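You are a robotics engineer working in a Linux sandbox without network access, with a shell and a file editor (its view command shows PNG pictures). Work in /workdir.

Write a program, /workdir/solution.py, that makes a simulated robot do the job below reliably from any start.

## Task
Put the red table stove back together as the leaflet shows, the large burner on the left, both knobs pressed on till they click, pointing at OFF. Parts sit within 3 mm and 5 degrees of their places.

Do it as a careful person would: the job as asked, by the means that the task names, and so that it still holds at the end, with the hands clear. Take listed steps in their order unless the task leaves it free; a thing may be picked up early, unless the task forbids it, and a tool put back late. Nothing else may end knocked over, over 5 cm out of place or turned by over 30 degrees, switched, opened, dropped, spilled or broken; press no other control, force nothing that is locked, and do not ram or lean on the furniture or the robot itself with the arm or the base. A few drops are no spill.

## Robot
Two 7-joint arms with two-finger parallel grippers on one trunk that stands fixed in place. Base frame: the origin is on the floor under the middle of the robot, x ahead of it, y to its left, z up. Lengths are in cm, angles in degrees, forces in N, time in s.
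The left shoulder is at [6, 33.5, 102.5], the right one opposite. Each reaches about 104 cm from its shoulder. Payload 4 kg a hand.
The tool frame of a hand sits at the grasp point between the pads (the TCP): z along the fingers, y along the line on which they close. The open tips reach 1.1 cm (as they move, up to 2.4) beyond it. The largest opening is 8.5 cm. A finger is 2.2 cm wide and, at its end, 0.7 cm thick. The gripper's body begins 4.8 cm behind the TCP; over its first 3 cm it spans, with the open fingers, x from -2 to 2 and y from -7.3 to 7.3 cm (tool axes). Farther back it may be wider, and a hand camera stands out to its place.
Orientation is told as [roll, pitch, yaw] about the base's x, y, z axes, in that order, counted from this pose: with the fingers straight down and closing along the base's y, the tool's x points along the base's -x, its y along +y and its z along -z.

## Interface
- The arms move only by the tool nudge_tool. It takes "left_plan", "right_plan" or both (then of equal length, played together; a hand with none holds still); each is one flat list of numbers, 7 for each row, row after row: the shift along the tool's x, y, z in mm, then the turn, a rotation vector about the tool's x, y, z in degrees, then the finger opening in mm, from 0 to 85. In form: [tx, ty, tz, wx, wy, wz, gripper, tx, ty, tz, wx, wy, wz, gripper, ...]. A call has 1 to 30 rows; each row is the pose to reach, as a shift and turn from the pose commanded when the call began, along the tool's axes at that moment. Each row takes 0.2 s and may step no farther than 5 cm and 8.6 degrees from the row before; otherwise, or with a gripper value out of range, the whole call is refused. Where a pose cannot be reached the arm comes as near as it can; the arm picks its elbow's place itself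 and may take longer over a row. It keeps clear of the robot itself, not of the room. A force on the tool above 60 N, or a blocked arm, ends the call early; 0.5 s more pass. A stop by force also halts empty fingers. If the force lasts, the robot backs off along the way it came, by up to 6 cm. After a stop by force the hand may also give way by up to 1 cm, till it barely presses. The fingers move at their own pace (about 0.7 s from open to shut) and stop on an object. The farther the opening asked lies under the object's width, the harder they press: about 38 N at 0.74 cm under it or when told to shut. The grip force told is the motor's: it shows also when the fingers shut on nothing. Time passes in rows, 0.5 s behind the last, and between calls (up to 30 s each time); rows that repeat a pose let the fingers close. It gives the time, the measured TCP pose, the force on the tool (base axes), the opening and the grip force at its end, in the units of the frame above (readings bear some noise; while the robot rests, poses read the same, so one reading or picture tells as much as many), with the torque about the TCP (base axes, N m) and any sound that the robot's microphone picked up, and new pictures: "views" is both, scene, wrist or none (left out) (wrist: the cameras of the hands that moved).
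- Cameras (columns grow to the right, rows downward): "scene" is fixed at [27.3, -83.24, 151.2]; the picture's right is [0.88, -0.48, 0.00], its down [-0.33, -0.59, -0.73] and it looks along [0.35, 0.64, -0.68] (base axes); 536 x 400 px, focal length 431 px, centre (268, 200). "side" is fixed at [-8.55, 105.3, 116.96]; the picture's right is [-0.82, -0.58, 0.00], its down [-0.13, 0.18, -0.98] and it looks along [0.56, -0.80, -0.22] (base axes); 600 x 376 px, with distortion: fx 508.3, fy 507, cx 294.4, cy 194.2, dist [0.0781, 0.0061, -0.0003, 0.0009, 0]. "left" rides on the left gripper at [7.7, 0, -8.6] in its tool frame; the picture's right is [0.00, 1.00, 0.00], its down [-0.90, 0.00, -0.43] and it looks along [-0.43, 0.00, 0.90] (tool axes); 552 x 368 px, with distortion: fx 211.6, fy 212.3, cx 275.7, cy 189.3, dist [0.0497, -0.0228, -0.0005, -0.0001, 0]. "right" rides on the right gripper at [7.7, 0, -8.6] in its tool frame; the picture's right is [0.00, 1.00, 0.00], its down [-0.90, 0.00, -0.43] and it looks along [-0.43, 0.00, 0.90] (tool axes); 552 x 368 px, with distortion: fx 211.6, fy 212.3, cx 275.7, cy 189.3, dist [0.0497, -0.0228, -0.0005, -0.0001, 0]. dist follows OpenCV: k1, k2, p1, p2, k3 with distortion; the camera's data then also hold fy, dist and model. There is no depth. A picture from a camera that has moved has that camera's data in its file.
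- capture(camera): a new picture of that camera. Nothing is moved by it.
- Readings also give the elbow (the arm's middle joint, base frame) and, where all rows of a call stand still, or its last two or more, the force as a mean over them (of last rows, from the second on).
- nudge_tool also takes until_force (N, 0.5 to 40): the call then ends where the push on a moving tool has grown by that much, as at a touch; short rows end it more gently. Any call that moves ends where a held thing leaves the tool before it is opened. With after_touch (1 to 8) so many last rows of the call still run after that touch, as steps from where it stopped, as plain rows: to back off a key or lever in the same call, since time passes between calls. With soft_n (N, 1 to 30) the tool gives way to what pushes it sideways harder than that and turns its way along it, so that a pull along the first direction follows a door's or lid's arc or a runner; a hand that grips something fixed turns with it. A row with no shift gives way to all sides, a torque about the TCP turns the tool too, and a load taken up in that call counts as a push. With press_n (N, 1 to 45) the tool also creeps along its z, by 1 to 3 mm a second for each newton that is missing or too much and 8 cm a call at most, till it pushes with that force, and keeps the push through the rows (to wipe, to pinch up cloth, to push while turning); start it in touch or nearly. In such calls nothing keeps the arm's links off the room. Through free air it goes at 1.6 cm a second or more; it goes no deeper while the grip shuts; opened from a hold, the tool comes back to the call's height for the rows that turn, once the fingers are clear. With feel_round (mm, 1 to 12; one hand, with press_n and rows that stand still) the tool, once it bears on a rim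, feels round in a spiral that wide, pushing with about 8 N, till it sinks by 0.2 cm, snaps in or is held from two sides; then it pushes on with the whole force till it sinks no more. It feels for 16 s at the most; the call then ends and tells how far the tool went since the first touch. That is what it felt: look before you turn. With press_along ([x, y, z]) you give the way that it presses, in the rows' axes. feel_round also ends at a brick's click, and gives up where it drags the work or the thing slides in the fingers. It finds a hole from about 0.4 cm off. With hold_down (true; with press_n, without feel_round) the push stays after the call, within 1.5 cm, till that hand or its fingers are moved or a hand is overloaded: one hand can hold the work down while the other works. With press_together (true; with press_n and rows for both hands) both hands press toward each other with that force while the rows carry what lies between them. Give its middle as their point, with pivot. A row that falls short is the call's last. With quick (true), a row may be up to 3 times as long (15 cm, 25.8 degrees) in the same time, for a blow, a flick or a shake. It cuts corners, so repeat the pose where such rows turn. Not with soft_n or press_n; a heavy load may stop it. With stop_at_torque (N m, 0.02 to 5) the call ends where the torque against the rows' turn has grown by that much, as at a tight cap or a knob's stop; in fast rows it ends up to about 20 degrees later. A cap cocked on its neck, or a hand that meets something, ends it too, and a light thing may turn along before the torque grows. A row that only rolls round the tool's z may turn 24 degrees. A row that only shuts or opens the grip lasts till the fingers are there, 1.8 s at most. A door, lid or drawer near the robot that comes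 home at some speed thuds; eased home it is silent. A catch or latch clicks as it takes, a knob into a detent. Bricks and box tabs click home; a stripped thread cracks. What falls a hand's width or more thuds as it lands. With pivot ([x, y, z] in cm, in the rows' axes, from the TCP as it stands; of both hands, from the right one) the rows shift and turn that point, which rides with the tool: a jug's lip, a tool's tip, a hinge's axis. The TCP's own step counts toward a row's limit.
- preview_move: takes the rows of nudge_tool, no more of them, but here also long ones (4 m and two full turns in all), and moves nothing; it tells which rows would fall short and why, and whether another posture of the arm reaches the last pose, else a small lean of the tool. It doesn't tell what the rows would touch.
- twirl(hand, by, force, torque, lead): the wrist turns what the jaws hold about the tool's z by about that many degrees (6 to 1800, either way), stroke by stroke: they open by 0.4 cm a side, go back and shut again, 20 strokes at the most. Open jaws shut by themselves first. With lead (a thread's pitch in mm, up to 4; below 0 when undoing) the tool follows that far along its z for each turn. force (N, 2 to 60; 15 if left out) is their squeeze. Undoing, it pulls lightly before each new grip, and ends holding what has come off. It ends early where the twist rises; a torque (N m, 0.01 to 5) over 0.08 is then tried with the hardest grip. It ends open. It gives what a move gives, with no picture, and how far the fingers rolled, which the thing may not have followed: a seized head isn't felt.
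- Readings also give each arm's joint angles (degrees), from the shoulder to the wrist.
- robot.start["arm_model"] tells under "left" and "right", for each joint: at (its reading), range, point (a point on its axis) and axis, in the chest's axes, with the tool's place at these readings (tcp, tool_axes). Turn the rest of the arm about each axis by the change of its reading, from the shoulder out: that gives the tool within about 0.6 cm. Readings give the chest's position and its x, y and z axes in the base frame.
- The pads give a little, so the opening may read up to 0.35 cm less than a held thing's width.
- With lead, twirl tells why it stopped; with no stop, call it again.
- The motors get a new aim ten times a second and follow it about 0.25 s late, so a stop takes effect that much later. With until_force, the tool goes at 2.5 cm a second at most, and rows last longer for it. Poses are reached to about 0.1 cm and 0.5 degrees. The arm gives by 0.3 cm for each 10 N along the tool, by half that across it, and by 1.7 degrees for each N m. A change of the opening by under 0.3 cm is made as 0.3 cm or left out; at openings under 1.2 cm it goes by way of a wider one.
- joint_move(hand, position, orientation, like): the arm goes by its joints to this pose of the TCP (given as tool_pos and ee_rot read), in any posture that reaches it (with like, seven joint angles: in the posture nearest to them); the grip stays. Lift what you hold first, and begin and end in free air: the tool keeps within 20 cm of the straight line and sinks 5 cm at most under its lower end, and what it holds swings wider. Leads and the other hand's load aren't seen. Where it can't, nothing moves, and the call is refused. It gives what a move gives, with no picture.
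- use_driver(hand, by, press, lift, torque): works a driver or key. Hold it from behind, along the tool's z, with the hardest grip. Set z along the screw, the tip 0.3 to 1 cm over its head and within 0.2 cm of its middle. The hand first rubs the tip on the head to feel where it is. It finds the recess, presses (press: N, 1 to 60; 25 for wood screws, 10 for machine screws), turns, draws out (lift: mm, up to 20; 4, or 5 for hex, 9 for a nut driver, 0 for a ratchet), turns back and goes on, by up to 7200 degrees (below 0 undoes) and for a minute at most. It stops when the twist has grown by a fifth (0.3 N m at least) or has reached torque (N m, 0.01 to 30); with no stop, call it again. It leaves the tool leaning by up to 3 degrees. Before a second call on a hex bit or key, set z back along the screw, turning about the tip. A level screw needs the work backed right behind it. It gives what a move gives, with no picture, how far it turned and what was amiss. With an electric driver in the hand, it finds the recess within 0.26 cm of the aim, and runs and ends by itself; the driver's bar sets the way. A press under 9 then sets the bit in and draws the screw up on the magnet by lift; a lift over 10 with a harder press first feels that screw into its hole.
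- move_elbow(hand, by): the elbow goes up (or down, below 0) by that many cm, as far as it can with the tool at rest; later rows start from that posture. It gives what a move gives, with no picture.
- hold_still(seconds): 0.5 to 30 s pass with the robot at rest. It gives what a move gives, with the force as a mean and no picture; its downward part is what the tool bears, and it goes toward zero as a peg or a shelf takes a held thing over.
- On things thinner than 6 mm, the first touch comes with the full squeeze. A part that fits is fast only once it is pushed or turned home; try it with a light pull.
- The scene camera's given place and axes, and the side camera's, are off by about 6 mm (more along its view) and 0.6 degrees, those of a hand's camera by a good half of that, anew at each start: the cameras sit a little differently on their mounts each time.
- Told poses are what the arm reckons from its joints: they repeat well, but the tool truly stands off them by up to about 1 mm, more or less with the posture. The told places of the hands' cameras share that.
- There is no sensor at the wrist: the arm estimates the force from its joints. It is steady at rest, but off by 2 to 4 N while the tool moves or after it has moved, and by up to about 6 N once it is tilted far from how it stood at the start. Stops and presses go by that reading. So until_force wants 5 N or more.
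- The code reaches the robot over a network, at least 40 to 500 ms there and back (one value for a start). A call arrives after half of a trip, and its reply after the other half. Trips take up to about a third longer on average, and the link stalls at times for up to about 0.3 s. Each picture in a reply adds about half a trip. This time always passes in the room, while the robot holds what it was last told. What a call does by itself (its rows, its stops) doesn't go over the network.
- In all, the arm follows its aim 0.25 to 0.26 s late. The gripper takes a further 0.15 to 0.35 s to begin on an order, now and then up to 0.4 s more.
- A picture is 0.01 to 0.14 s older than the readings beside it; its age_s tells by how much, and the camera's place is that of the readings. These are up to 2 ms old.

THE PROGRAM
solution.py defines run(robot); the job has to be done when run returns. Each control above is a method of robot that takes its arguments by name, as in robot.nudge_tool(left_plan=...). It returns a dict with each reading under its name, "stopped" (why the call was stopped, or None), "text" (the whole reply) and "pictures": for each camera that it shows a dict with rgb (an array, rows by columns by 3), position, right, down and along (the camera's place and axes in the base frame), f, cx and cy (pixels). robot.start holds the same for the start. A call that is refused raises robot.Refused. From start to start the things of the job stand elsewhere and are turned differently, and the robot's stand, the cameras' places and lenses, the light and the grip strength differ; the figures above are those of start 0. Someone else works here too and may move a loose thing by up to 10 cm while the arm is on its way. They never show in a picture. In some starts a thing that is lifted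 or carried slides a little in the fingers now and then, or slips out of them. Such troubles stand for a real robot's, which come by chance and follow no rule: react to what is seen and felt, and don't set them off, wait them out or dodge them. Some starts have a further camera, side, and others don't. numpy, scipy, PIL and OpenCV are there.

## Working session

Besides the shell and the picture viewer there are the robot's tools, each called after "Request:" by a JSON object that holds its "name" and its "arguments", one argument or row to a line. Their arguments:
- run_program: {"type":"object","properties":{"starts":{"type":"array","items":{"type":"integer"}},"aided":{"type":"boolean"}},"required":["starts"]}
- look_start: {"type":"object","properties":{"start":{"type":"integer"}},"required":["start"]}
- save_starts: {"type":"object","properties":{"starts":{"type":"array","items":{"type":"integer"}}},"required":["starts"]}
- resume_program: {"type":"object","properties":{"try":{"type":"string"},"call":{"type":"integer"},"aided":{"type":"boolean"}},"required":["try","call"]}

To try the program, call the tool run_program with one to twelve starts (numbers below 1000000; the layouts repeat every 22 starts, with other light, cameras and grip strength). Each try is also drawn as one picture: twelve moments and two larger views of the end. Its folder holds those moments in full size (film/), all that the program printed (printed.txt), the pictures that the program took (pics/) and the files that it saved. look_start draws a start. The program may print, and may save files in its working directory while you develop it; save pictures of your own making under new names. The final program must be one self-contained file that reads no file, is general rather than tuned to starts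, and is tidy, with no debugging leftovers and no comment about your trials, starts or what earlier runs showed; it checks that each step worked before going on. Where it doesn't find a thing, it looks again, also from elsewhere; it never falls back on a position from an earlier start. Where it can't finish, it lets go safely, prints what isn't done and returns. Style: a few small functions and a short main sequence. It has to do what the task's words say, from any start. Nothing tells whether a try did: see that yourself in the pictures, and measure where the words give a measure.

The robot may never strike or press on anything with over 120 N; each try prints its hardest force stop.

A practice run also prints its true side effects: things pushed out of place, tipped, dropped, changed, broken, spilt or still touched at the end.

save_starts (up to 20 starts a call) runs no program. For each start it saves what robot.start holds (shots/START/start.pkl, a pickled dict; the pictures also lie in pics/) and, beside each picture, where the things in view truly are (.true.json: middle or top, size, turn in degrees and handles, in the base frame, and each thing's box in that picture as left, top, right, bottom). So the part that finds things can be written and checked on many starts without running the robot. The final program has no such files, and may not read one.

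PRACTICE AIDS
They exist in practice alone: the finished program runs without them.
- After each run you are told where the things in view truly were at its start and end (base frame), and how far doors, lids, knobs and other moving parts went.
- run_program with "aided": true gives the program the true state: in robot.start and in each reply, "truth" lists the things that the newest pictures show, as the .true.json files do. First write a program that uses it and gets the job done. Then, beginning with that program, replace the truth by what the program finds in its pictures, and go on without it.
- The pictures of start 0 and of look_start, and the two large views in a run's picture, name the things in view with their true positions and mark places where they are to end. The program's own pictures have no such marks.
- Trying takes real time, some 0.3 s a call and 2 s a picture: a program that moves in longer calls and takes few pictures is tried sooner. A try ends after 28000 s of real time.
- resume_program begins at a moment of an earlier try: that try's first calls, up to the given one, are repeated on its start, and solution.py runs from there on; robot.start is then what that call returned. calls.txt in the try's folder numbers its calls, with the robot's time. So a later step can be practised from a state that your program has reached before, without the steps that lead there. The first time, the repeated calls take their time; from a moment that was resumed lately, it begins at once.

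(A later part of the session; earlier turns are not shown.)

Request:
{"name": "run_program", "arguments": {
  "starts": [317,318,319,320,321,322,1000,1001,1004,1005,1006,1016],
  "aided": true
}}

```text
start 317: the program ran to its end; ended at 831 s after 408 calls; force stops 0; side effects: none; picture: runs/024_start317/film.png
truly, at the start (base frame, cm): large drip ring middle [57.3, 27.4, 74.6], turned 30.0 degrees; large burner cup middle [52.8, 8.7, 75.4], turned -132.0 degrees; large burner crown middle [57.2, -25.1, 74.8], turned -113.0 degrees; large burner cap middle [55.6, -10.2, 74.6], turned -100.0 degrees; large pan support middle [77.5, 17.9, 76.7], turned -20.0 degrees; stove knob bezel middle [87.0, 32.7, 74.4], turned 164.0 degrees; small drip ring middle [57.8, -54.2, 74.6], turned -40.0 degrees; small burner cup middle [54.2, -35.7, 75.4], turned -121.0 degrees; small burner crown middle [57.7, -1.7, 74.8], turned 6.0 degrees; small burner cap middle [62.4, -40.0, 74.6], turned -136.0 degrees; small pan support middle [82.8, -47.9, 76.7], turned 93.0 degrees; stove knob bezel middle [71.7, -57.3, 74.4], turned 137.0 degrees; black stove knob middle [64.4, 12.5, 75.2], turned -119.0 degrees; black stove knob middle [72.8, -49.5, 75.2], turned -162.0 degrees
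truly, at the end (base frame, cm): large drip ring middle [76.8, -4.5, 80.6], turned -1.0 degrees; large burner cup middle [76.8, -4.6, 81.6], turned -146.0 degrees; large burner crown middle [76.7, -4.5, 83.1], turned -113.0 degrees; large burner cap middle [76.7, -4.5, 84.0], turned -100.0 degrees; large pan support middle [76.8, -4.6, 83.0], turned -90.0 degrees; stove knob bezel middle [65.6, -11.0, 80.4], turned 149.0 degrees; small drip ring middle [76.7, -25.5, 80.6], turned -32.0 degrees; small burner cup middle [76.8, -25.5, 81.6], turned -122.0 degrees; small burner crown middle [76.9, -25.4, 83.1], turned 5.0 degrees; small burner cap middle [76.9, -25.4, 84.0], turned -165.0 degrees; small pan support middle [76.7, -25.5, 83.0], turned 90.0 degrees; stove knob bezel middle [65.7, -19.0, 80.4], turned -156.0 degrees; black stove knob middle [65.7, -11.0, 82.1], turned -90.0 degrees; black stove knob middle [65.7, -19.0, 82.1], turned -90.0 degrees
[322] right bezel: the fingers did not get it; looking again
[408] The stove is together.

start 318: the program ran to its end; ended at 895 s after 413 calls; force stops 0; side effects: none; picture: runs/024_start318/film.png
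truly, at the start (base frame, cm): large drip ring middle [59.6, 39.0, 74.6], turned -82.0 degrees; large burner cup middle [54.8, 22.6, 75.4], turned 138.0 degrees; large burner crown middle [53.7, -12.1, 74.8], turned -80.0 degrees; large burner cap middle [53.9, 4.1, 74.6], turned -83.0 degrees; large pan support middle [77.6, 36.2, 76.7], turned 179.0 degrees; stove knob bezel middle [73.1, 51.7, 74.4], turned 0.0 degrees; small drip ring middle [59.4, -41.4, 74.6], turned 88.0 degrees; small burner cup middle [63.1, -28.3, 75.4], turned -145.0 degrees; small burner crown middle [52.2, 14.6, 74.8], turned -87.0 degrees; small burner cap middle [57.1, -3.2, 74.6], turned -85.0 degrees; small pan support middle [89.9, -36.7, 76.7], turned 14.0 degrees; stove knob bezel middle [85.1, -25.1, 74.4], turned -36.0 degrees; black stove knob middle [62.1, 53.8, 75.2], turned -64.0 degrees; black stove knob middle [78.0, -35.3, 75.2], turned 117.0 degrees; red table stove middle [74.0, 0.0, 77.9], turned -90.0 degrees
truly, at the end (base frame, cm): large drip ring middle [76.8, 10.5, 80.6], turned -94.0 degrees; large burner cup middle [76.7, 10.4, 81.6], turned 137.0 degrees; large burner crown middle [76.8, 10.4, 83.1], turned -50.0 degrees; large burner cap middle [76.8, 10.4, 84.0], turned -69.0 degrees; large pan support middle [76.8, 10.5, 83.0], turned 180.0 degrees; stove knob bezel middle [65.6, 3.9, 80.4], turned -15.0 degrees; small drip ring middle [76.8, -10.5, 80.6], turned 105.0 degrees; small burner cup middle [76.8, -10.5, 81.6], turned -130.0 degrees; small burner crown middle [76.8, -10.6, 83.1], turned -86.0 degrees; small burner cap middle [76.7, -10.6, 84.0], turned -101.0 degrees; small pan support middle [76.9, -10.5, 83.0], turned 91.0 degrees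; stove knob bezel middle [65.7, -3.9, 80.4], turned -96.0 degrees; black stove knob middle [65.7, 4.0, 82.1], turned -90.0 degrees; black stove knob middle [65.7, -4.0, 82.1], turned -90.0 degrees
[174] small burner crown: it slipped out of the fingers; looking again
[347] left knob: it is not where it was; looking again
[413] The stove is together.

start 319: the program ran to its end; ended at 950 s after 425 calls; force stops 0; side effects: none; picture: runs/024_start319/film.png
truly, at the start (base frame, cm): large drip ring middle [57.5, 46.2, 74.6], turned -177.0 degrees; large burner cup middle [71.0, 55.5, 75.4], turned 80.0 degrees; large burner crown middle [54.8, -15.7, 74.8], turned -132.0 degrees; large burner cap middle [56.7, 23.6, 74.6], turned -131.0 degrees; large pan support middle [81.8, 39.7, 76.7], turned -85.0 degrees; stove knob bezel middle [61.0, 33.9, 74.4], turned 110.0 degrees; small drip ring middle [72.0, -46.3, 74.6], turned -175.0 degrees; small burner cup middle [58.4, -29.6, 75.4], turned 98.0 degrees; small burner crown middle [54.5, 5.6, 74.8], turned 103.0 degrees; small burner cap middle [56.5, -2.3, 74.6], turned -68.0 degrees; small pan support middle [95.5, -34.4, 76.7], turned -76.0 degrees; stove knob bezel middle [59.9, -45.1, 74.4], turned 99.0 degrees; black stove knob middle [68.5, 33.1, 75.2], turned -83.0 degrees; black stove knob middle [53.5, -23.7, 75.2], turned 1.0 degrees; red table stove middle [74.0, 0.0, 77.9], turned -90.0 degrees
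truly, at the end (base frame, cm): large drip ring middle [76.8, 10.4, 80.6], turned 153.0 degrees; large burner cup middle [76.8, 10.5, 81.6], turned 20.0 degrees; large burner crown middle [76.8, 10.5, 83.1], turned -102.0 degrees; large burner cap middle [76.7, 10.6, 84.0], turned -132.0 degrees; large pan support middle [76.8, 10.4, 83.0], turned -90.0 degrees; stove knob bezel middle [65.7, 4.0, 80.4], turned 109.0 degrees; small drip ring middle [76.9, -10.6, 80.6], turned -153.0 degrees; small burner cup middle [76.8, -10.6, 81.6], turned 113.0 degrees; small burner crown middle [76.8, -10.5, 83.1], turned 88.0 degrees; small burner cap middle [76.8, -10.5, 84.0], turned -84.0 degrees; small pan support middle [76.9, -10.5, 83.0], turned 0.0 degrees; stove knob bezel middle [65.7, -4.0, 80.4], turned 129.0 degrees; black stove knob middle [65.7, 4.0, 82.1], turned -90.0 degrees; black stove knob middle [65.7, -4.0, 82.1], turned -90.0 degrees
[374] right knob: it slipped out of the fingers; looking again
[386] right knob: it is not where it was; looking again
[425] The stove is together.

start 320: the program ran to its end; ended at 750 s after 413 calls; force stops 0; side effects: none; picture: runs/024_start320/film.png
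truly, at the start (base frame, cm): large drip ring middle [60.1, 41.2, 74.6], turned -32.0 degrees; large burner cup middle [60.5, 16.1, 75.4], turned -96.0 degrees; large burner crown middle [63.0, -19.4, 74.8], turned -89.0 degrees; large burner cap middle [62.1, 0.4, 74.6], turned -175.0 degrees; large pan support middle [81.5, 34.3, 76.7], turned -81.0 degrees; stove knob bezel middle [66.3, 24.1, 74.4], turned 170.0 degrees; small drip ring middle [63.2, -51.7, 74.6], turned 105.0 degrees; small burner cup middle [61.0, -34.4, 75.4], turned 107.0 degrees; small burner crown middle [62.6, 8.7, 74.8], turned -174.0 degrees; small burner cap middle [59.1, -11.0, 74.6], turned -112.0 degrees; small pan support middle [79.0, -41.9, 76.7], turned -72.0 degrees; stove knob bezel middle [54.8, -20.9, 74.4], turned 119.0 degrees; black stove knob middle [59.7, 25.7, 75.2], turned -83.0 degrees; black stove knob middle [73.7, -29.7, 75.2], turned -80.0 degrees; red table stove middle [79.0, -5.0, 77.9], turned -90.0 degrees
truly, at the end (base frame, cm): large drip ring middle [81.8, 5.5, 80.6], turned -79.0 degrees; large burner cup middle [81.7, 5.5, 81.6], turned -66.0 degrees; large burner crown middle [81.7, 5.6, 83.1], turned -89.0 degrees; large burner cap middle [81.6, 5.6, 84.0], turned -160.0 degrees; large pan support middle [81.8, 5.4, 83.0], turned -90.0 degrees; stove knob bezel middle [70.7, -1.0, 80.4], turned 169.0 degrees; small drip ring middle [81.8, -15.6, 80.6], turned 152.0 degrees; small burner cup middle [81.8, -15.6, 81.6], turned 122.0 degrees; small burner crown middle [81.8, -15.5, 83.1], turned 171.0 degrees; small burner cap middle [81.8, -15.5, 84.0], turned -112.0 degrees; small pan support middle [81.9, -15.5, 83.0], turned 0.0 degrees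; stove knob bezel middle [70.8, -9.0, 80.4], turned 119.0 degrees; black stove knob middle [70.7, -1.0, 82.1], turned -90.0 degrees; black stove knob middle [70.7, -9.0, 82.1], turned -91.0 degrees
[413] The stove is together.

start 321: the program ran to its end; ended at 806 s after 397 calls; force stops 0; side effects: none; picture: runs/024_start321/film.png
truly, at the start (base frame, cm): large drip ring middle [54.9, 41.9, 74.6], turned -131.0 degrees; large burner cup middle [60.1, 21.1, 75.4], turned 95.0 degrees; large burner crown middle [55.3, -18.2, 74.8], turned 34.0 degrees; large burner cap middle [52.6, -0.2, 74.6], turned 19.0 degrees; large pan support middle [81.1, 23.7, 76.7], turned 174.0 degrees; stove knob bezel middle [73.5, 37.8, 74.4], turned 72.0 degrees; small drip ring middle [57.9, -50.9, 74.6], turned 93.0 degrees; small burner cup middle [66.2, -30.4, 75.4], turned 86.0 degrees; small burner crown middle [56.2, 10.4, 74.8], turned 169.0 degrees; small burner cap middle [54.6, -8.9, 74.6], turned 32.0 degrees; small pan support middle [78.6, -34.7, 76.7], turned -120.0 degrees; stove knob bezel middle [57.5, -39.5, 74.4], turned 73.0 degrees; black stove knob middle [69.9, 22.8, 75.2], turned -133.0 degrees; black stove knob middle [69.8, -48.0, 75.2], turned 146.0 degrees; red table stove middle [74.0, -5.0, 77.9], turned -90.0 degrees
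truly, at the end (base frame, cm): large drip ring middle [76.7, 5.4, 80.6], turned -177.0 degrees; large burner cup middle [76.9, 5.5, 81.6], turned 94.0 degrees; large burner crown middle [76.9, 5.4, 83.1], turned 49.0 degrees; large burner cap middle [76.9, 5.4, 84.0], turned 20.0 degrees; large pan support middle [76.8, 5.4, 83.0], turned -180.0 degrees; stove knob bezel middle [65.7, -1.1, 80.4], turned 72.0 degrees; small drip ring middle [76.8, -15.5, 80.6], turned 138.0 degrees; small burner cup middle [76.8, -15.5, 81.6], turned 56.0 degrees; small burner crown middle [76.8, -15.4, 83.1], turned 139.0 degrees; small burner cap middle [76.8, -15.3, 84.0], turned 17.0 degrees; small pan support middle [76.9, -15.5, 83.0], turned -90.0 degrees; stove knob bezel middle [65.7, -9.0, 80.4], turned 88.0 degrees; black stove knob middle [65.7, -1.0, 82.1], turned -90.0 degrees; black stove knob middle [65.7, -9.0, 82.1], turned -90.0 degrees
[397] The stove is together.

start 322: the program ran to its end; ended at 769 s after 404 calls; force stops 0; side effects: none; picture: runs/024_start322/film.png
truly, at the start (base frame, cm): large drip ring middle [62.7, 45.8, 74.6], turned -175.0 degrees; large burner cup middle [58.1, 24.7, 75.4], turned -10.0 degrees; large burner crown middle [56.5, -16.1, 74.8], turned 57.0 degrees; large burner cap middle [55.5, -2.7, 74.6], turned 134.0 degrees; large pan support middle [90.8, 25.8, 76.7], turned -172.0 degrees; stove knob bezel middle [62.4, 32.0, 74.4], turned -106.0 degrees; small drip ring middle [57.1, -42.5, 74.6], turned -77.0 degrees; small burner cup middle [53.5, -30.0, 75.4], turned 168.0 degrees; small burner crown middle [49.4, 19.4, 74.8], turned -124.0 degrees; small burner cap middle [57.5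, 7.0, 74.6], turned -178.0 degrees; small pan support middle [77.4, -36.3, 76.7], turned -122.0 degrees; stove knob bezel middle [63.1, -31.7, 74.4], turned -91.0 degrees; black stove knob middle [72.7, 28.9, 75.2], turned 67.0 degrees; black stove knob middle [73.4, -50.1, 75.2], turned 20.0 degrees
truly, at the end (base frame, cm): large drip ring middle [76.8, 5.4, 80.6], turned 138.0 degrees; large burner cup middle [76.9, 5.5, 81.6], turned -10.0 degrees; large burner crown middle [76.8, 5.5, 83.1], turned 56.0 degrees; large burner cap middle [76.8, 5.5, 84.0], turned 135.0 degrees; large pan support middle [76.9, 5.3, 83.0], turned 180.0 degrees; stove knob bezel middle [65.7, -1.0, 80.4], turned -106.0 degrees; small drip ring middle [76.8, -15.6, 80.6], turned -44.0 degrees; small burner cup middle [76.8, -15.5, 81.6], turned -177.0 degrees; small burner crown middle [76.8, -15.5, 83.1], turned -169.0 degrees; small burner cap middle [76.8, -15.5, 84.0], turned -177.0 degrees; small pan support middle [76.8, -15.6, 83.0], turned -90.0 degrees; stove knob bezel middle [65.7, -9.0, 80.4], turned -106.0 degrees; black stove knob middle [65.7, -1.0, 82.1], turned -90.0 degrees; black stove knob middle [65.7, -9.0, 82.1], turned -90.0 degrees
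[404] The stove is together.

start 1000: the program ran to its end; ended at 472 s after 185 calls; force stops 0; side effects: none; picture: runs/024_start1000/film.png
truly, at the start (base frame, cm): large drip ring middle [59.6, 39.0, 74.6], turned -82.0 degrees; large burner cup middle [54.8, 22.6, 75.4], turned 138.0 degrees; large burner crown middle [53.7, -12.1, 74.8], turned -80.0 degrees; large burner cap middle [53.9, 4.1, 74.6], turned -83.0 degrees; large pan support middle [77.6, 36.2, 76.7], turned 179.0 degrees; stove knob bezel middle [73.1, 51.7, 74.4], turned 0.0 degrees; small drip ring middle [59.4, -41.4, 74.6], turned 88.0 degrees; small burner cup middle [63.1, -28.3, 75.4], turned -145.0 degrees; small burner crown middle [52.2, 14.6, 74.8], turned -87.0 degrees; small burner cap middle [57.1, -3.2, 74.6], turned -85.0 degrees; small pan support middle [89.9, -36.7, 76.7], turned 14.0 degrees; stove knob bezel middle [85.1, -25.1, 74.4], turned -36.0 degrees; black stove knob middle [62.1, 53.8, 75.2], turned -64.0 degrees; black stove knob middle [78.0, -35.3, 75.2], turned 117.0 degrees; red table stove middle [74.0, 0.0, 77.9], turned -90.0 degrees
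truly, at the end (base frame, cm): large drip ring middle [76.8, 10.5, 80.6], turned -26.0 degrees; large burner cup middle [54.8, 22.6, 75.4], turned 138.0 degrees; large burner crown middle [53.7, -12.1, 74.8], turned -80.0 degrees; large burner cap middle [53.9, 4.1, 74.6], turned -83.0 degrees; large pan support middle [77.6, 36.2, 76.7], turned 179.0 degrees; stove knob bezel middle [73.1, 51.7, 74.4], turned 0.0 degrees; small drip ring middle [76.8, -10.6, 80.6], turned 3.0 degrees; small burner cup middle [63.1, -28.3, 75.4], turned -145.0 degrees; small burner crown middle [52.2, 14.6, 74.8], turned -87.0 degrees; small burner cap middle [57.1, -3.2, 74.6], turned -85.0 degrees; small pan support middle [89.9, -36.7, 76.7], turned 14.0 degrees; stove knob bezel middle [85.1, -25.1, 74.4], turned -36.0 degrees; black stove knob middle [62.1, 53.8, 75.2], turned -64.0 degrees; black stove knob middle [78.0, -35.3, 75.2], turned 117.0 degrees
[65] large drip ring: it has fallen over; setting it right
[69] large drip ring: it slipped out of the fingers; looking again
[77] large drip ring: it has fallen over; setting it right
[99] large drip ring: it is not where it was; looking again
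[145] small drip ring: it has fallen over; setting it right
[185] Not done: large burner cup, small burner cup, large burner crown, small burner crown, large burner cap, small burner cap, large pan support, small pan support, left bezel, right bezel, left knob, right knob

start 1001: the program crashed; ended at 213 s after 87 calls; force stops 0; side effects: stove large cup is still touched; picture: runs/024_start1001/film.png
truly, at the start (base frame, cm): large drip ring middle [57.5, 46.2, 74.6], turned -177.0 degrees; large burner cup middle [71.0, 55.5, 75.4], turned 80.0 degrees; large burner crown middle [54.8, -15.7, 74.8], turned -132.0 degrees; large burner cap middle [56.7, 23.6, 74.6], turned -131.0 degrees; large pan support middle [81.8, 39.7, 76.7], turned -85.0 degrees; stove knob bezel middle [61.0, 33.9, 74.4], turned 110.0 degrees; small drip ring middle [72.0, -46.3, 74.6], turned -175.0 degrees; small burner cup middle [58.4, -29.6, 75.4], turned 98.0 degrees; small burner crown middle [54.5, 5.6, 74.8], turned 103.0 degrees; small burner cap middle [56.5, -2.3, 74.6], turned -68.0 degrees; small pan support middle [95.5, -34.4, 76.7], turned -76.0 degrees; stove knob bezel middle [59.9, -45.1, 74.4], turned 99.0 degrees; black stove knob middle [68.5, 33.1, 75.2], turned -83.0 degrees; black stove knob middle [53.5, -23.7, 75.2], turned 1.0 degrees; red table stove middle [74.0, 0.0, 77.9], turned -90.0 degrees
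truly, at the end (base frame, cm): large drip ring middle [57.5, 46.2, 74.6], turned -177.0 degrees; large burner cup middle [56.4, 46.1, 103.2], turned 51.0 degrees; large burner crown middle [54.8, -15.7, 74.8], turned -132.0 degrees; large burner cap middle [56.7, 23.6, 74.6], turned -131.0 degrees; large pan support middle [81.8, 39.7, 76.7], turned -85.0 degrees; stove knob bezel middle [61.0, 33.9, 74.4], turned 110.0 degrees; small drip ring middle [72.0, -46.3, 74.6], turned -175.0 degrees; small burner cup middle [58.4, -29.6, 75.4], turned 98.0 degrees; small burner crown middle [54.5, 5.6, 74.8], turned 103.0 degrees; small burner cap middle [56.5, -2.3, 74.6], turned -68.0 degrees; small pan support middle [95.5, -34.4, 76.7], turned -76.0 degrees; stove knob bezel middle [59.9, -45.1, 74.4], turned 99.0 degrees; black stove knob middle [68.5, 33.1, 75.2], turned -83.0 degrees; black stove knob middle [53.5, -23.7, 75.2], turned 1.0 degrees
[64] large burner cup: it has fallen over; setting it right
solution.py:205: RuntimeWarning: divide by zero encountered in scalar divide
  back = self.back + way * (min(self.bite / slope, 2.2 * np.cos(np.radians(tilt))) - self.bite * slope) / 2
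Traceback (most recent call last):
  File "solution.py", line 1650, in run
    try: _run(Spy(robot))
         ~~~~^^^^^^^^^^^^
  File "solution.py", line 1491, in run
    install(cell, step)
    ~~~~~~~^^^^^^^^^^^^
  File "solution.py", line 1542, in install
    try: _install(cell, step)
         ~~~~~~~~^^^^^^^^^^^^
  File "solution.py", line 1450, in install
    set_right(cell, part)
    ~~~~~~~~~^^^^^^^^^^^^
  File "solution.py", line 1412, in set_right
    put_aside(cell, hand_over(cell, plan.arm) if part.kind.upside_down else plan.arm)
                    ~~~~~~~~~^^^^^^^^^^^^^^^^
  File "solution.py", line 1213, in hand_over
    exchange(giver, taker)
    ~~~~~~~~^^^^^^^^^^^^^^
  File "solution.py", line 1574, in g
    t0 = time.process_time(); r = f(*a, **k); show(r, time.process_time() - t0, *a); return r
                                  ~^^^^^^^^^
  File "solution.py", line 1195, in exchange
    taker.glide(upright(12 * outward) @ grasp)
    ~~~~~~~~~~~^^^^^^^^^^^^^^^^^^^^^^^^^^^^^^^
  File "solution.py", line 704, in glide
    self.raise_elbow()
    ~~~~~~~~~~~~~~~~^^
  File "solution.py", line 647, in raise_elbow
    self.reading = self.robot.move_elbow(hand=self.side, by=20)
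                   ~~~~~~~~~~~~~~~~~~~~~^^^^^^^^^^^^^^^^^^^^^^^
  File "solution.py", line 1524, in call
    h = [k for k in kw if 'plan' in k][0][:-5]; note('  glide', h, np.round(r[h + '_tool_pos'], 1), np.round(r[h + '_joint angles']), r[h + '_elbow'])
        ~~~~~~~~~~~~~~~~~~~~~~~~~~~~~~^^^
IndexError: list index out of range

start 1004: the program ran to its end; ended at 558 s after 243 calls; force stops 0; side effects: none; picture: runs/024_start1004/film.png
truly, at the start (base frame, cm): large drip ring middle [62.7, 45.8, 74.6], turned -175.0 degrees; large burner cup middle [58.1, 24.7, 75.4], turned -10.0 degrees; large burner crown middle [56.5, -16.1, 74.8], turned 57.0 degrees; large burner cap middle [55.5, -2.7, 74.6], turned 134.0 degrees; large pan support middle [90.8, 25.9, 76.7], turned -172.0 degrees; stove knob bezel middle [62.4, 32.0, 74.4], turned -106.0 degrees; small drip ring middle [57.1, -42.5, 74.6], turned -77.0 degrees; small burner cup middle [53.5, -30.0, 75.4], turned 168.0 degrees; small burner crown middle [49.4, 19.4, 74.8], turned -124.0 degrees; small burner cap middle [57.5, 7.0, 74.6], turned -178.0 degrees; small pan support middle [77.4, -36.3, 76.7], turned -122.0 degrees; stove knob bezel middle [63.1, -31.6, 74.4], turned -91.0 degrees; black stove knob middle [72.7, 28.9, 75.2], turned 67.0 degrees; black stove knob middle [73.5, -50.0, 75.2], turned 20.0 degrees; red table stove middle [74.0, -5.0, 77.9], turned -90.0 degrees
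truly, at the end (base frame, cm): large drip ring middle [76.8, 5.5, 80.6], turned 139.0 degrees; large burner cup middle [58.4, 25.6, 75.4], turned 0.0 degrees; large burner crown middle [56.5, -16.1, 74.8], turned 57.0 degrees; large burner cap middle [55.5, -2.7, 74.6], turned 134.0 degrees; large pan support middle [76.8, 5.5, 83.0], turned -180.0 degrees; stove knob bezel middle [62.4, 32.0, 74.4], turned -106.0 degrees; small drip ring middle [76.7, -15.5, 80.6], turned -46.0 degrees; small burner cup middle [53.5, -30.0, 75.4], turned 168.0 degrees; small burner crown middle [49.4, 19.4, 74.8], turned -124.0 degrees; small burner cap middle [57.5, 7.0, 74.6], turned -178.0 degrees; small pan support middle [76.7, -15.5, 83.0], turned 180.0 degrees; stove knob bezel middle [63.1, -31.6, 74.4], turned -91.0 degrees; black stove knob middle [72.7, 28.9, 75.2], turned 67.0 degrees; black stove knob middle [73.5, -50.0, 75.2], turned 20.0 degrees
[114] large pan support: it has fallen over; setting it right
[176] small pan support: it has fallen over; setting it right
[177] small pan support: the hand does not get there; looking again
[185] small pan support: it has fallen over; setting it right
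[186] small pan support: the hand does not get there; looking again
[194] small pan support: it has fallen over; setting it right
[195] small pan support: the hand does not get there; looking again
[203] small pan support: it has fallen over; setting it right
[243] Not done: large burner cup, small burner cup, large burner crown, small burner crown, large burner cap, small burner cap, left bezel, right bezel, left knob, right knob

start 1005: the program crashed; ended at 225 s after 88 calls; force stops 0; side effects: stove large bezel is still touched; picture: runs/024_start1005/film.png
truly, at the start (base frame, cm): large drip ring middle [61.4, 41.6, 74.6], turned -109.0 degrees; large burner cup middle [56.3, 26.3, 75.4], turned 149.0 degrees; large burner crown middle [52.4, -20.7, 74.8], turned -92.0 degrees; large burner cap middle [53.5, 0.5, 74.6], turned -89.0 degrees; large pan support middle [81.1, 28.2, 76.7], turned 36.0 degrees; stove knob bezel middle [64.6, 22.2, 74.4], turned 89.0 degrees; small drip ring middle [70.2, -42.8, 74.6], turned 93.0 degrees; small burner cup middle [56.6, -35.0, 75.4], turned -91.0 degrees; small burner crown middle [57.6, 10.6, 74.8], turned 139.0 degrees; small burner cap middle [58.2, -7.1, 74.6], turned -169.0 degrees; small pan support middle [88.3, -33.9, 76.7], turned 68.0 degrees; stove knob bezel middle [65.2, -31.2, 74.4], turned -65.0 degrees; black stove knob middle [73.7, 44.4, 75.2], turned -31.0 degrees; black stove knob middle [61.7, -57.5, 75.2], turned 5.0 degrees; red table stove middle [74.0, -5.0, 77.9], turned -90.0 degrees
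truly, at the end (base frame, cm): large drip ring middle [61.4, 41.6, 74.6], turned -109.0 degrees; large burner cup middle [56.3, 26.3, 75.4], turned 149.0 degrees; large burner crown middle [52.4, -20.7, 74.8], turned -92.0 degrees; large burner cap middle [53.5, 0.5, 74.6], turned -89.0 degrees; large pan support middle [81.1, 28.2, 76.7], turned 36.0 degrees; stove knob bezel middle [56.8, 41.1, 102.0], turned -37.0 degrees; small drip ring middle [70.2, -42.8, 74.6], turned 93.0 degrees; small burner cup middle [56.6, -35.0, 75.4], turned -91.0 degrees; small burner crown middle [57.6, 10.6, 74.8], turned 139.0 degrees; small burner cap middle [58.2, -7.1, 74.6], turned -169.0 degrees; small pan support middle [88.3, -33.9, 76.7], turned 68.0 degrees; stove knob bezel middle [65.2, -31.2, 74.4], turned -65.0 degrees; black stove knob middle [73.7, 44.4, 75.2], turned -31.0 degrees; black stove knob middle [61.7, -57.5, 75.2], turned 5.0 degrees
[64] left bezel: it has fallen over; setting it right
solution.py:205: RuntimeWarning: divide by zero encountered in scalar divide
  back = self.back + way * (min(self.bite / slope, 2.2 * np.cos(np.radians(tilt))) - self.bite * slope) / 2
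Traceback (most recent call last):
  File "solution.py", line 1650, in run
    try: _run(Spy(robot))
         ~~~~^^^^^^^^^^^^
  File "solution.py", line 1491, in run
    install(cell, step)
    ~~~~~~~^^^^^^^^^^^^
  File "solution.py", line 1542, in install
    try: _install(cell, step)
         ~~~~~~~~^^^^^^^^^^^^
  File "solution.py", line 1450, in install
    set_right(cell, part)
    ~~~~~~~~~^^^^^^^^^^^^
  File "solution.py", line 1412, in set_right
    put_aside(cell, hand_over(cell, plan.arm) if part.kind.upside_down else plan.arm)
                    ~~~~~~~~~^^^^^^^^^^^^^^^^
  File "solution.py", line 1213, in hand_over
    exchange(giver, taker)
    ~~~~~~~~^^^^^^^^^^^^^^
  File "solution.py", line 1574, in g
    t0 = time.process_time(); r = f(*a, **k); show(r, time.process_time() - t0, *a); return r
                                  ~^^^^^^^^^
  File "solution.py", line 1195, in exchange
    taker.glide(upright(12 * outward) @ grasp)
    ~~~~~~~~~~~^^^^^^^^^^^^^^^^^^^^^^^^^^^^^^^
  File "solution.py", line 704, in glide
    self.raise_elbow()
    ~~~~~~~~~~~~~~~~^^
  File "solution.py", line 647, in raise_elbow
    self.reading = self.robot.move_elbow(hand=self.side, by=20)
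                   ~~~~~~~~~~~~~~~~~~~~~^^^^^^^^^^^^^^^^^^^^^^^
  File "solution.py", line 1524, in call
    h = [k for k in kw if 'plan' in k][0][:-5]; note('  glide', h, np.round(r[h + '_tool_pos'], 1), np.round(r[h + '_joint angles']), r[h + '_elbow'])
        ~~~~~~~~~~~~~~~~~~~~~~~~~~~~~~^^^
IndexError: list index out of range

start 1006: the program ran to its end; ended at 1145 s after 401 calls; force stops 0; side effects: none; picture: runs/024_start1006/film.png
truly, at the start (base frame, cm): large drip ring middle [62.9, 41.0, 74.6], turned 20.0 degrees; large burner cup middle [56.3, 25.0, 75.4], turned -34.0 degrees; large burner crown middle [54.6, -11.1, 74.8], turned -122.0 degrees; large burner cap middle [53.5, 6.6, 74.6], turned -90.0 degrees; large pan support middle [82.0, 44.2, 76.7], turned -127.0 degrees; stove knob bezel middle [79.1, 30.1, 74.4], turned 164.0 degrees; small drip ring middle [60.1, -36.6, 74.6], turned -28.0 degrees; small burner cup middle [51.6, -22.2, 75.4], turned -90.0 degrees; small burner crown middle [53.2, 16.6, 74.8], turned 160.0 degrees; small burner cap middle [58.6, -0.9, 74.6], turned -88.0 degrees; small pan support middle [81.5, -29.0, 76.7], turned 61.0 degrees; stove knob bezel middle [65.9, -21.0, 74.4], turned -141.0 degrees; black stove knob middle [67.0, 57.9, 75.2], turned -17.0 degrees; black stove knob middle [72.6, -48.6, 75.2], turned -40.0 degrees; red table stove middle [74.0, 5.0, 77.9], turned -90.0 degrees
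truly, at the end (base frame, cm): large drip ring middle [62.5, 40.6, 74.6], turned 21.0 degrees; large burner cup middle [56.3, 25.0, 75.4], turned -34.0 degrees; large burner crown middle [54.6, -11.1, 74.8], turned -122.0 degrees; large burner cap middle [53.5, 6.6, 74.6], turned -90.0 degrees; large pan support middle [87.4, 38.8, 76.7], turned -129.0 degrees; stove knob bezel middle [65.7, 9.0, 80.4], turned -151.0 degrees; small drip ring middle [60.1, -36.6, 74.6], turned -28.0 degrees; small burner cup middle [51.6, -22.2, 75.4], turned -90.0 degrees; small burner crown middle [53.2, 16.6, 74.8], turned 160.0 degrees; small burner cap middle [58.6, -0.9, 74.6], turned -88.0 degrees; small pan support middle [81.5, -29.0, 76.7], turned 61.0 degrees; stove knob bezel middle [65.6, 0.9, 80.4], turned -170.0 degrees; black stove knob middle [74.2, 38.0, 75.2], turned 160.0 degrees; black stove knob middle [72.6, -48.6, 75.2], turned -40.0 degrees
[152] left knob: it has fallen over; setting it right
[154] left knob: the hand does not get there; looking again
[169] left knob: it has fallen over; setting it right
[172] left knob: the fingers met something; looking again
[190] left knob: it has fallen over; setting it right
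[193] left knob: the fingers met something; looking again
[211] left knob: it has fallen over; setting it right
[214] left knob: the fingers met something; looking again
[229] left knob: it has fallen over; setting it right
[230] left knob: the hand does not get there; looking again
[244] left knob: it has fallen over; setting it right
[250] left knob: the fingers met something; looking again
[265] left knob: it has fallen over; setting it right
[266] left knob: the hand does not get there; looking again
[268] GAVE UP the left knob could not be put on
[280] right knob: it has fallen over; setting it right
[284] right knob: the fingers met something; looking again
[299] right knob: it has fallen over; setting it right
[300] right knob: the hand does not get there; looking again
[314] right knob: it has fallen over; setting it right
[317] right knob: the fingers met something; looking again
[332] right knob: it has fallen over; setting it right
[333] right knob: the hand does not get there; looking again
[347] right knob: it has fallen over; setting it right
[348] right knob: the hand does not get there; looking again
[362] right knob: it has fallen over; setting it right
[365] right knob: the fingers met something; looking again
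[380] right knob: it has fallen over; setting it right
[381] right knob: the hand does not get there; looking again
[395] right knob: it has fallen over; setting it right
[396] right knob: the hand does not get there; looking again
[398] GAVE UP the right knob could not be put on
[401] Not done: large drip ring, small drip ring, large burner cup, small burner cup, large burner crown, small burner crown, large burner cap, small burner cap, large pan support, small pan support, left knob, right knob

start 1016: the program ran to its end; ended at 1375 s after 506 calls; force stops 0; side effects: none; picture: runs/024_start1016/film.png
truly, at the start (base frame, cm): large drip ring middle [59.5, 20.5, 74.6], turned -84.0 degrees; large burner cup middle [57.4, 6.5, 75.4], turned -97.0 degrees; large burner crown middle [54.6, -28.4, 74.8], turned -92.0 degrees; large burner cap middle [54.9, -10.7, 74.6], turned -90.0 degrees; large pan support middle [77.1, 15.7, 76.7], turned -135.0 degrees; stove knob bezel middle [64.9, 33.5, 74.4], turned -156.0 degrees; small drip ring middle [53.8, -48.7, 74.6], turned -157.0 degrees; small burner cup middle [57.2, -35.7, 75.4], turned 9.0 degrees; small burner crown middle [55.0, -2.8, 74.8], turned -84.0 degrees; small burner cap middle [55.0, -20.3, 74.6], turned -90.0 degrees; small pan support middle [74.6, -49.0, 76.7], turned -168.0 degrees; stove knob bezel middle [59.2, -67.7, 74.4], turned 39.0 degrees; black stove knob middle [76.0, 30.8, 75.2], turned 110.0 degrees; black stove knob middle [67.8, -65.6, 75.2], turned 178.0 degrees; red table stove middle [74.0, -15.0, 77.9], turned -90.0 degrees
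truly, at the end (base frame, cm): large drip ring middle [59.2, 20.2, 74.6], turned -83.0 degrees; large burner cup middle [69.6, 24.8, 75.8], turned 147.0 degrees; large burner crown middle [54.6, -28.4, 74.8], turned -92.0 degrees; large burner cap middle [54.9, -10.7, 74.6], turned -90.0 degrees; large pan support middle [77.1, 15.7, 76.7], turned -135.0 degrees; stove knob bezel middle [65.6, -11.0, 80.4], turned 173.0 degrees; small drip ring middle [53.8, -48.7, 74.6], turned -157.0 degrees; small burner cup middle [57.2, -35.7, 75.4], turned 9.0 degrees; small burner crown middle [55.0, -2.8, 74.8], turned -84.0 degrees; small burner cap middle [55.0, -20.3, 74.6], turned -90.0 degrees; small pan support middle [74.6, -49.0, 76.7], turned -167.0 degrees; stove knob bezel middle [65.6, -19.0, 80.4], turned 84.0 degrees; black stove knob middle [65.7, -11.0, 82.1], turned -91.0 degrees; black stove knob middle [55.5, -59.2, 75.2], turned 16.0 degrees
[121] left knob: it has fallen over; setting it right
[124] left knob: the fingers met something; looking again
[138] left knob: it has fallen over; setting it right
[141] left knob: the fingers met something; looking again
[156] left knob: it has fallen over; setting it right
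[159] left knob: the fingers met something; looking again
[174] left knob: it has fallen over; setting it right
[178] left knob: the fingers met something; looking again
[193] left knob: it has fallen over; setting it right
[202] left knob: the hand does not get there; looking again
[220] left knob: it has fallen over; setting it right
[225] left knob: the fingers did not get it; looking again
[314] right knob: it has fallen over; setting it right
[317] right knob: the fingers met something; looking again
[334] right knob: it has fallen over; setting it right
[336] right knob: the fingers met something; looking again
[353] right knob: it has fallen over; setting it right
[409] right knob: it was not found; looking again
[439] right knob: it was not found; looking again
[475] right knob: it was not found; looking again
[505] right knob: it was not found; looking again
[505] GAVE UP the right knob could not be put on
[506] Not done: large drip ring, small drip ring, large burner cup, small burner cup, large burner crown, small burner crown, large burner cap, small burner cap, large pan support, small pan support, right knob
```

```bash
cd /workdir; ls; wc -l core.py dev.py; cat mk.sh; cat lg.sh; cp core.py core_v024.py
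```

```text
a1.py
a2.py
c1.py
c2.py
c3.py
c4.py
c5.py
cal0.py
core.py
core_v016.py
core_v017.py
core_v019.py
core_v023.py
dev.py
ds.py
dv.py
dv2.py
e1.py
e2.py
e3.py
ev.py
exp1.py
fp.py
g1.py
g2.py
g3.py
h1.py
h2.py
h3.py
kin.py
lg.sh
lib0.py
mk.sh
mont.py
p1.py
pics
r1.py
rp.py
rp2.py
rp3.py
rp4.py
rp5.py
rp6.py
runs
rv.py
s1.py
s2.py
s3.py
s4.py
s5.py
shots
sl.py
solution.py
start0
sv.py
t1.py
t2.py
tmp
u1.py
vis.py
 1496 core.py
  157 dev.py
 1653 total
#!/bin/bash
# mk.sh [drop 0/1/2] [seed] [skip list] [resume state: 021_start5/state_12.pkl]
cd /workdir; (cat core.py; sed "s/__DROP__/${1:-0}/g; s/__CAP__/${CAP:-620}/g; s/__SEED__/${2:-0}/g; s/__SKIP__/${3:-[]}/g; s#__RESUME__#'$4'#g" dev.py) > solution.py; python3 -c "import solution"
#!/bin/bash
# lg.sh run from to
awk -F'[][ ]' -v a=$2 -v b=$3 '$2>=a && $2<=b' runs/$1/log.txt | sed 's/burner //; s/drip //; s/yaw -\?0.0 //; s/np.float64//g; s/  */ /g' | cut -c1-${4:-190}
```

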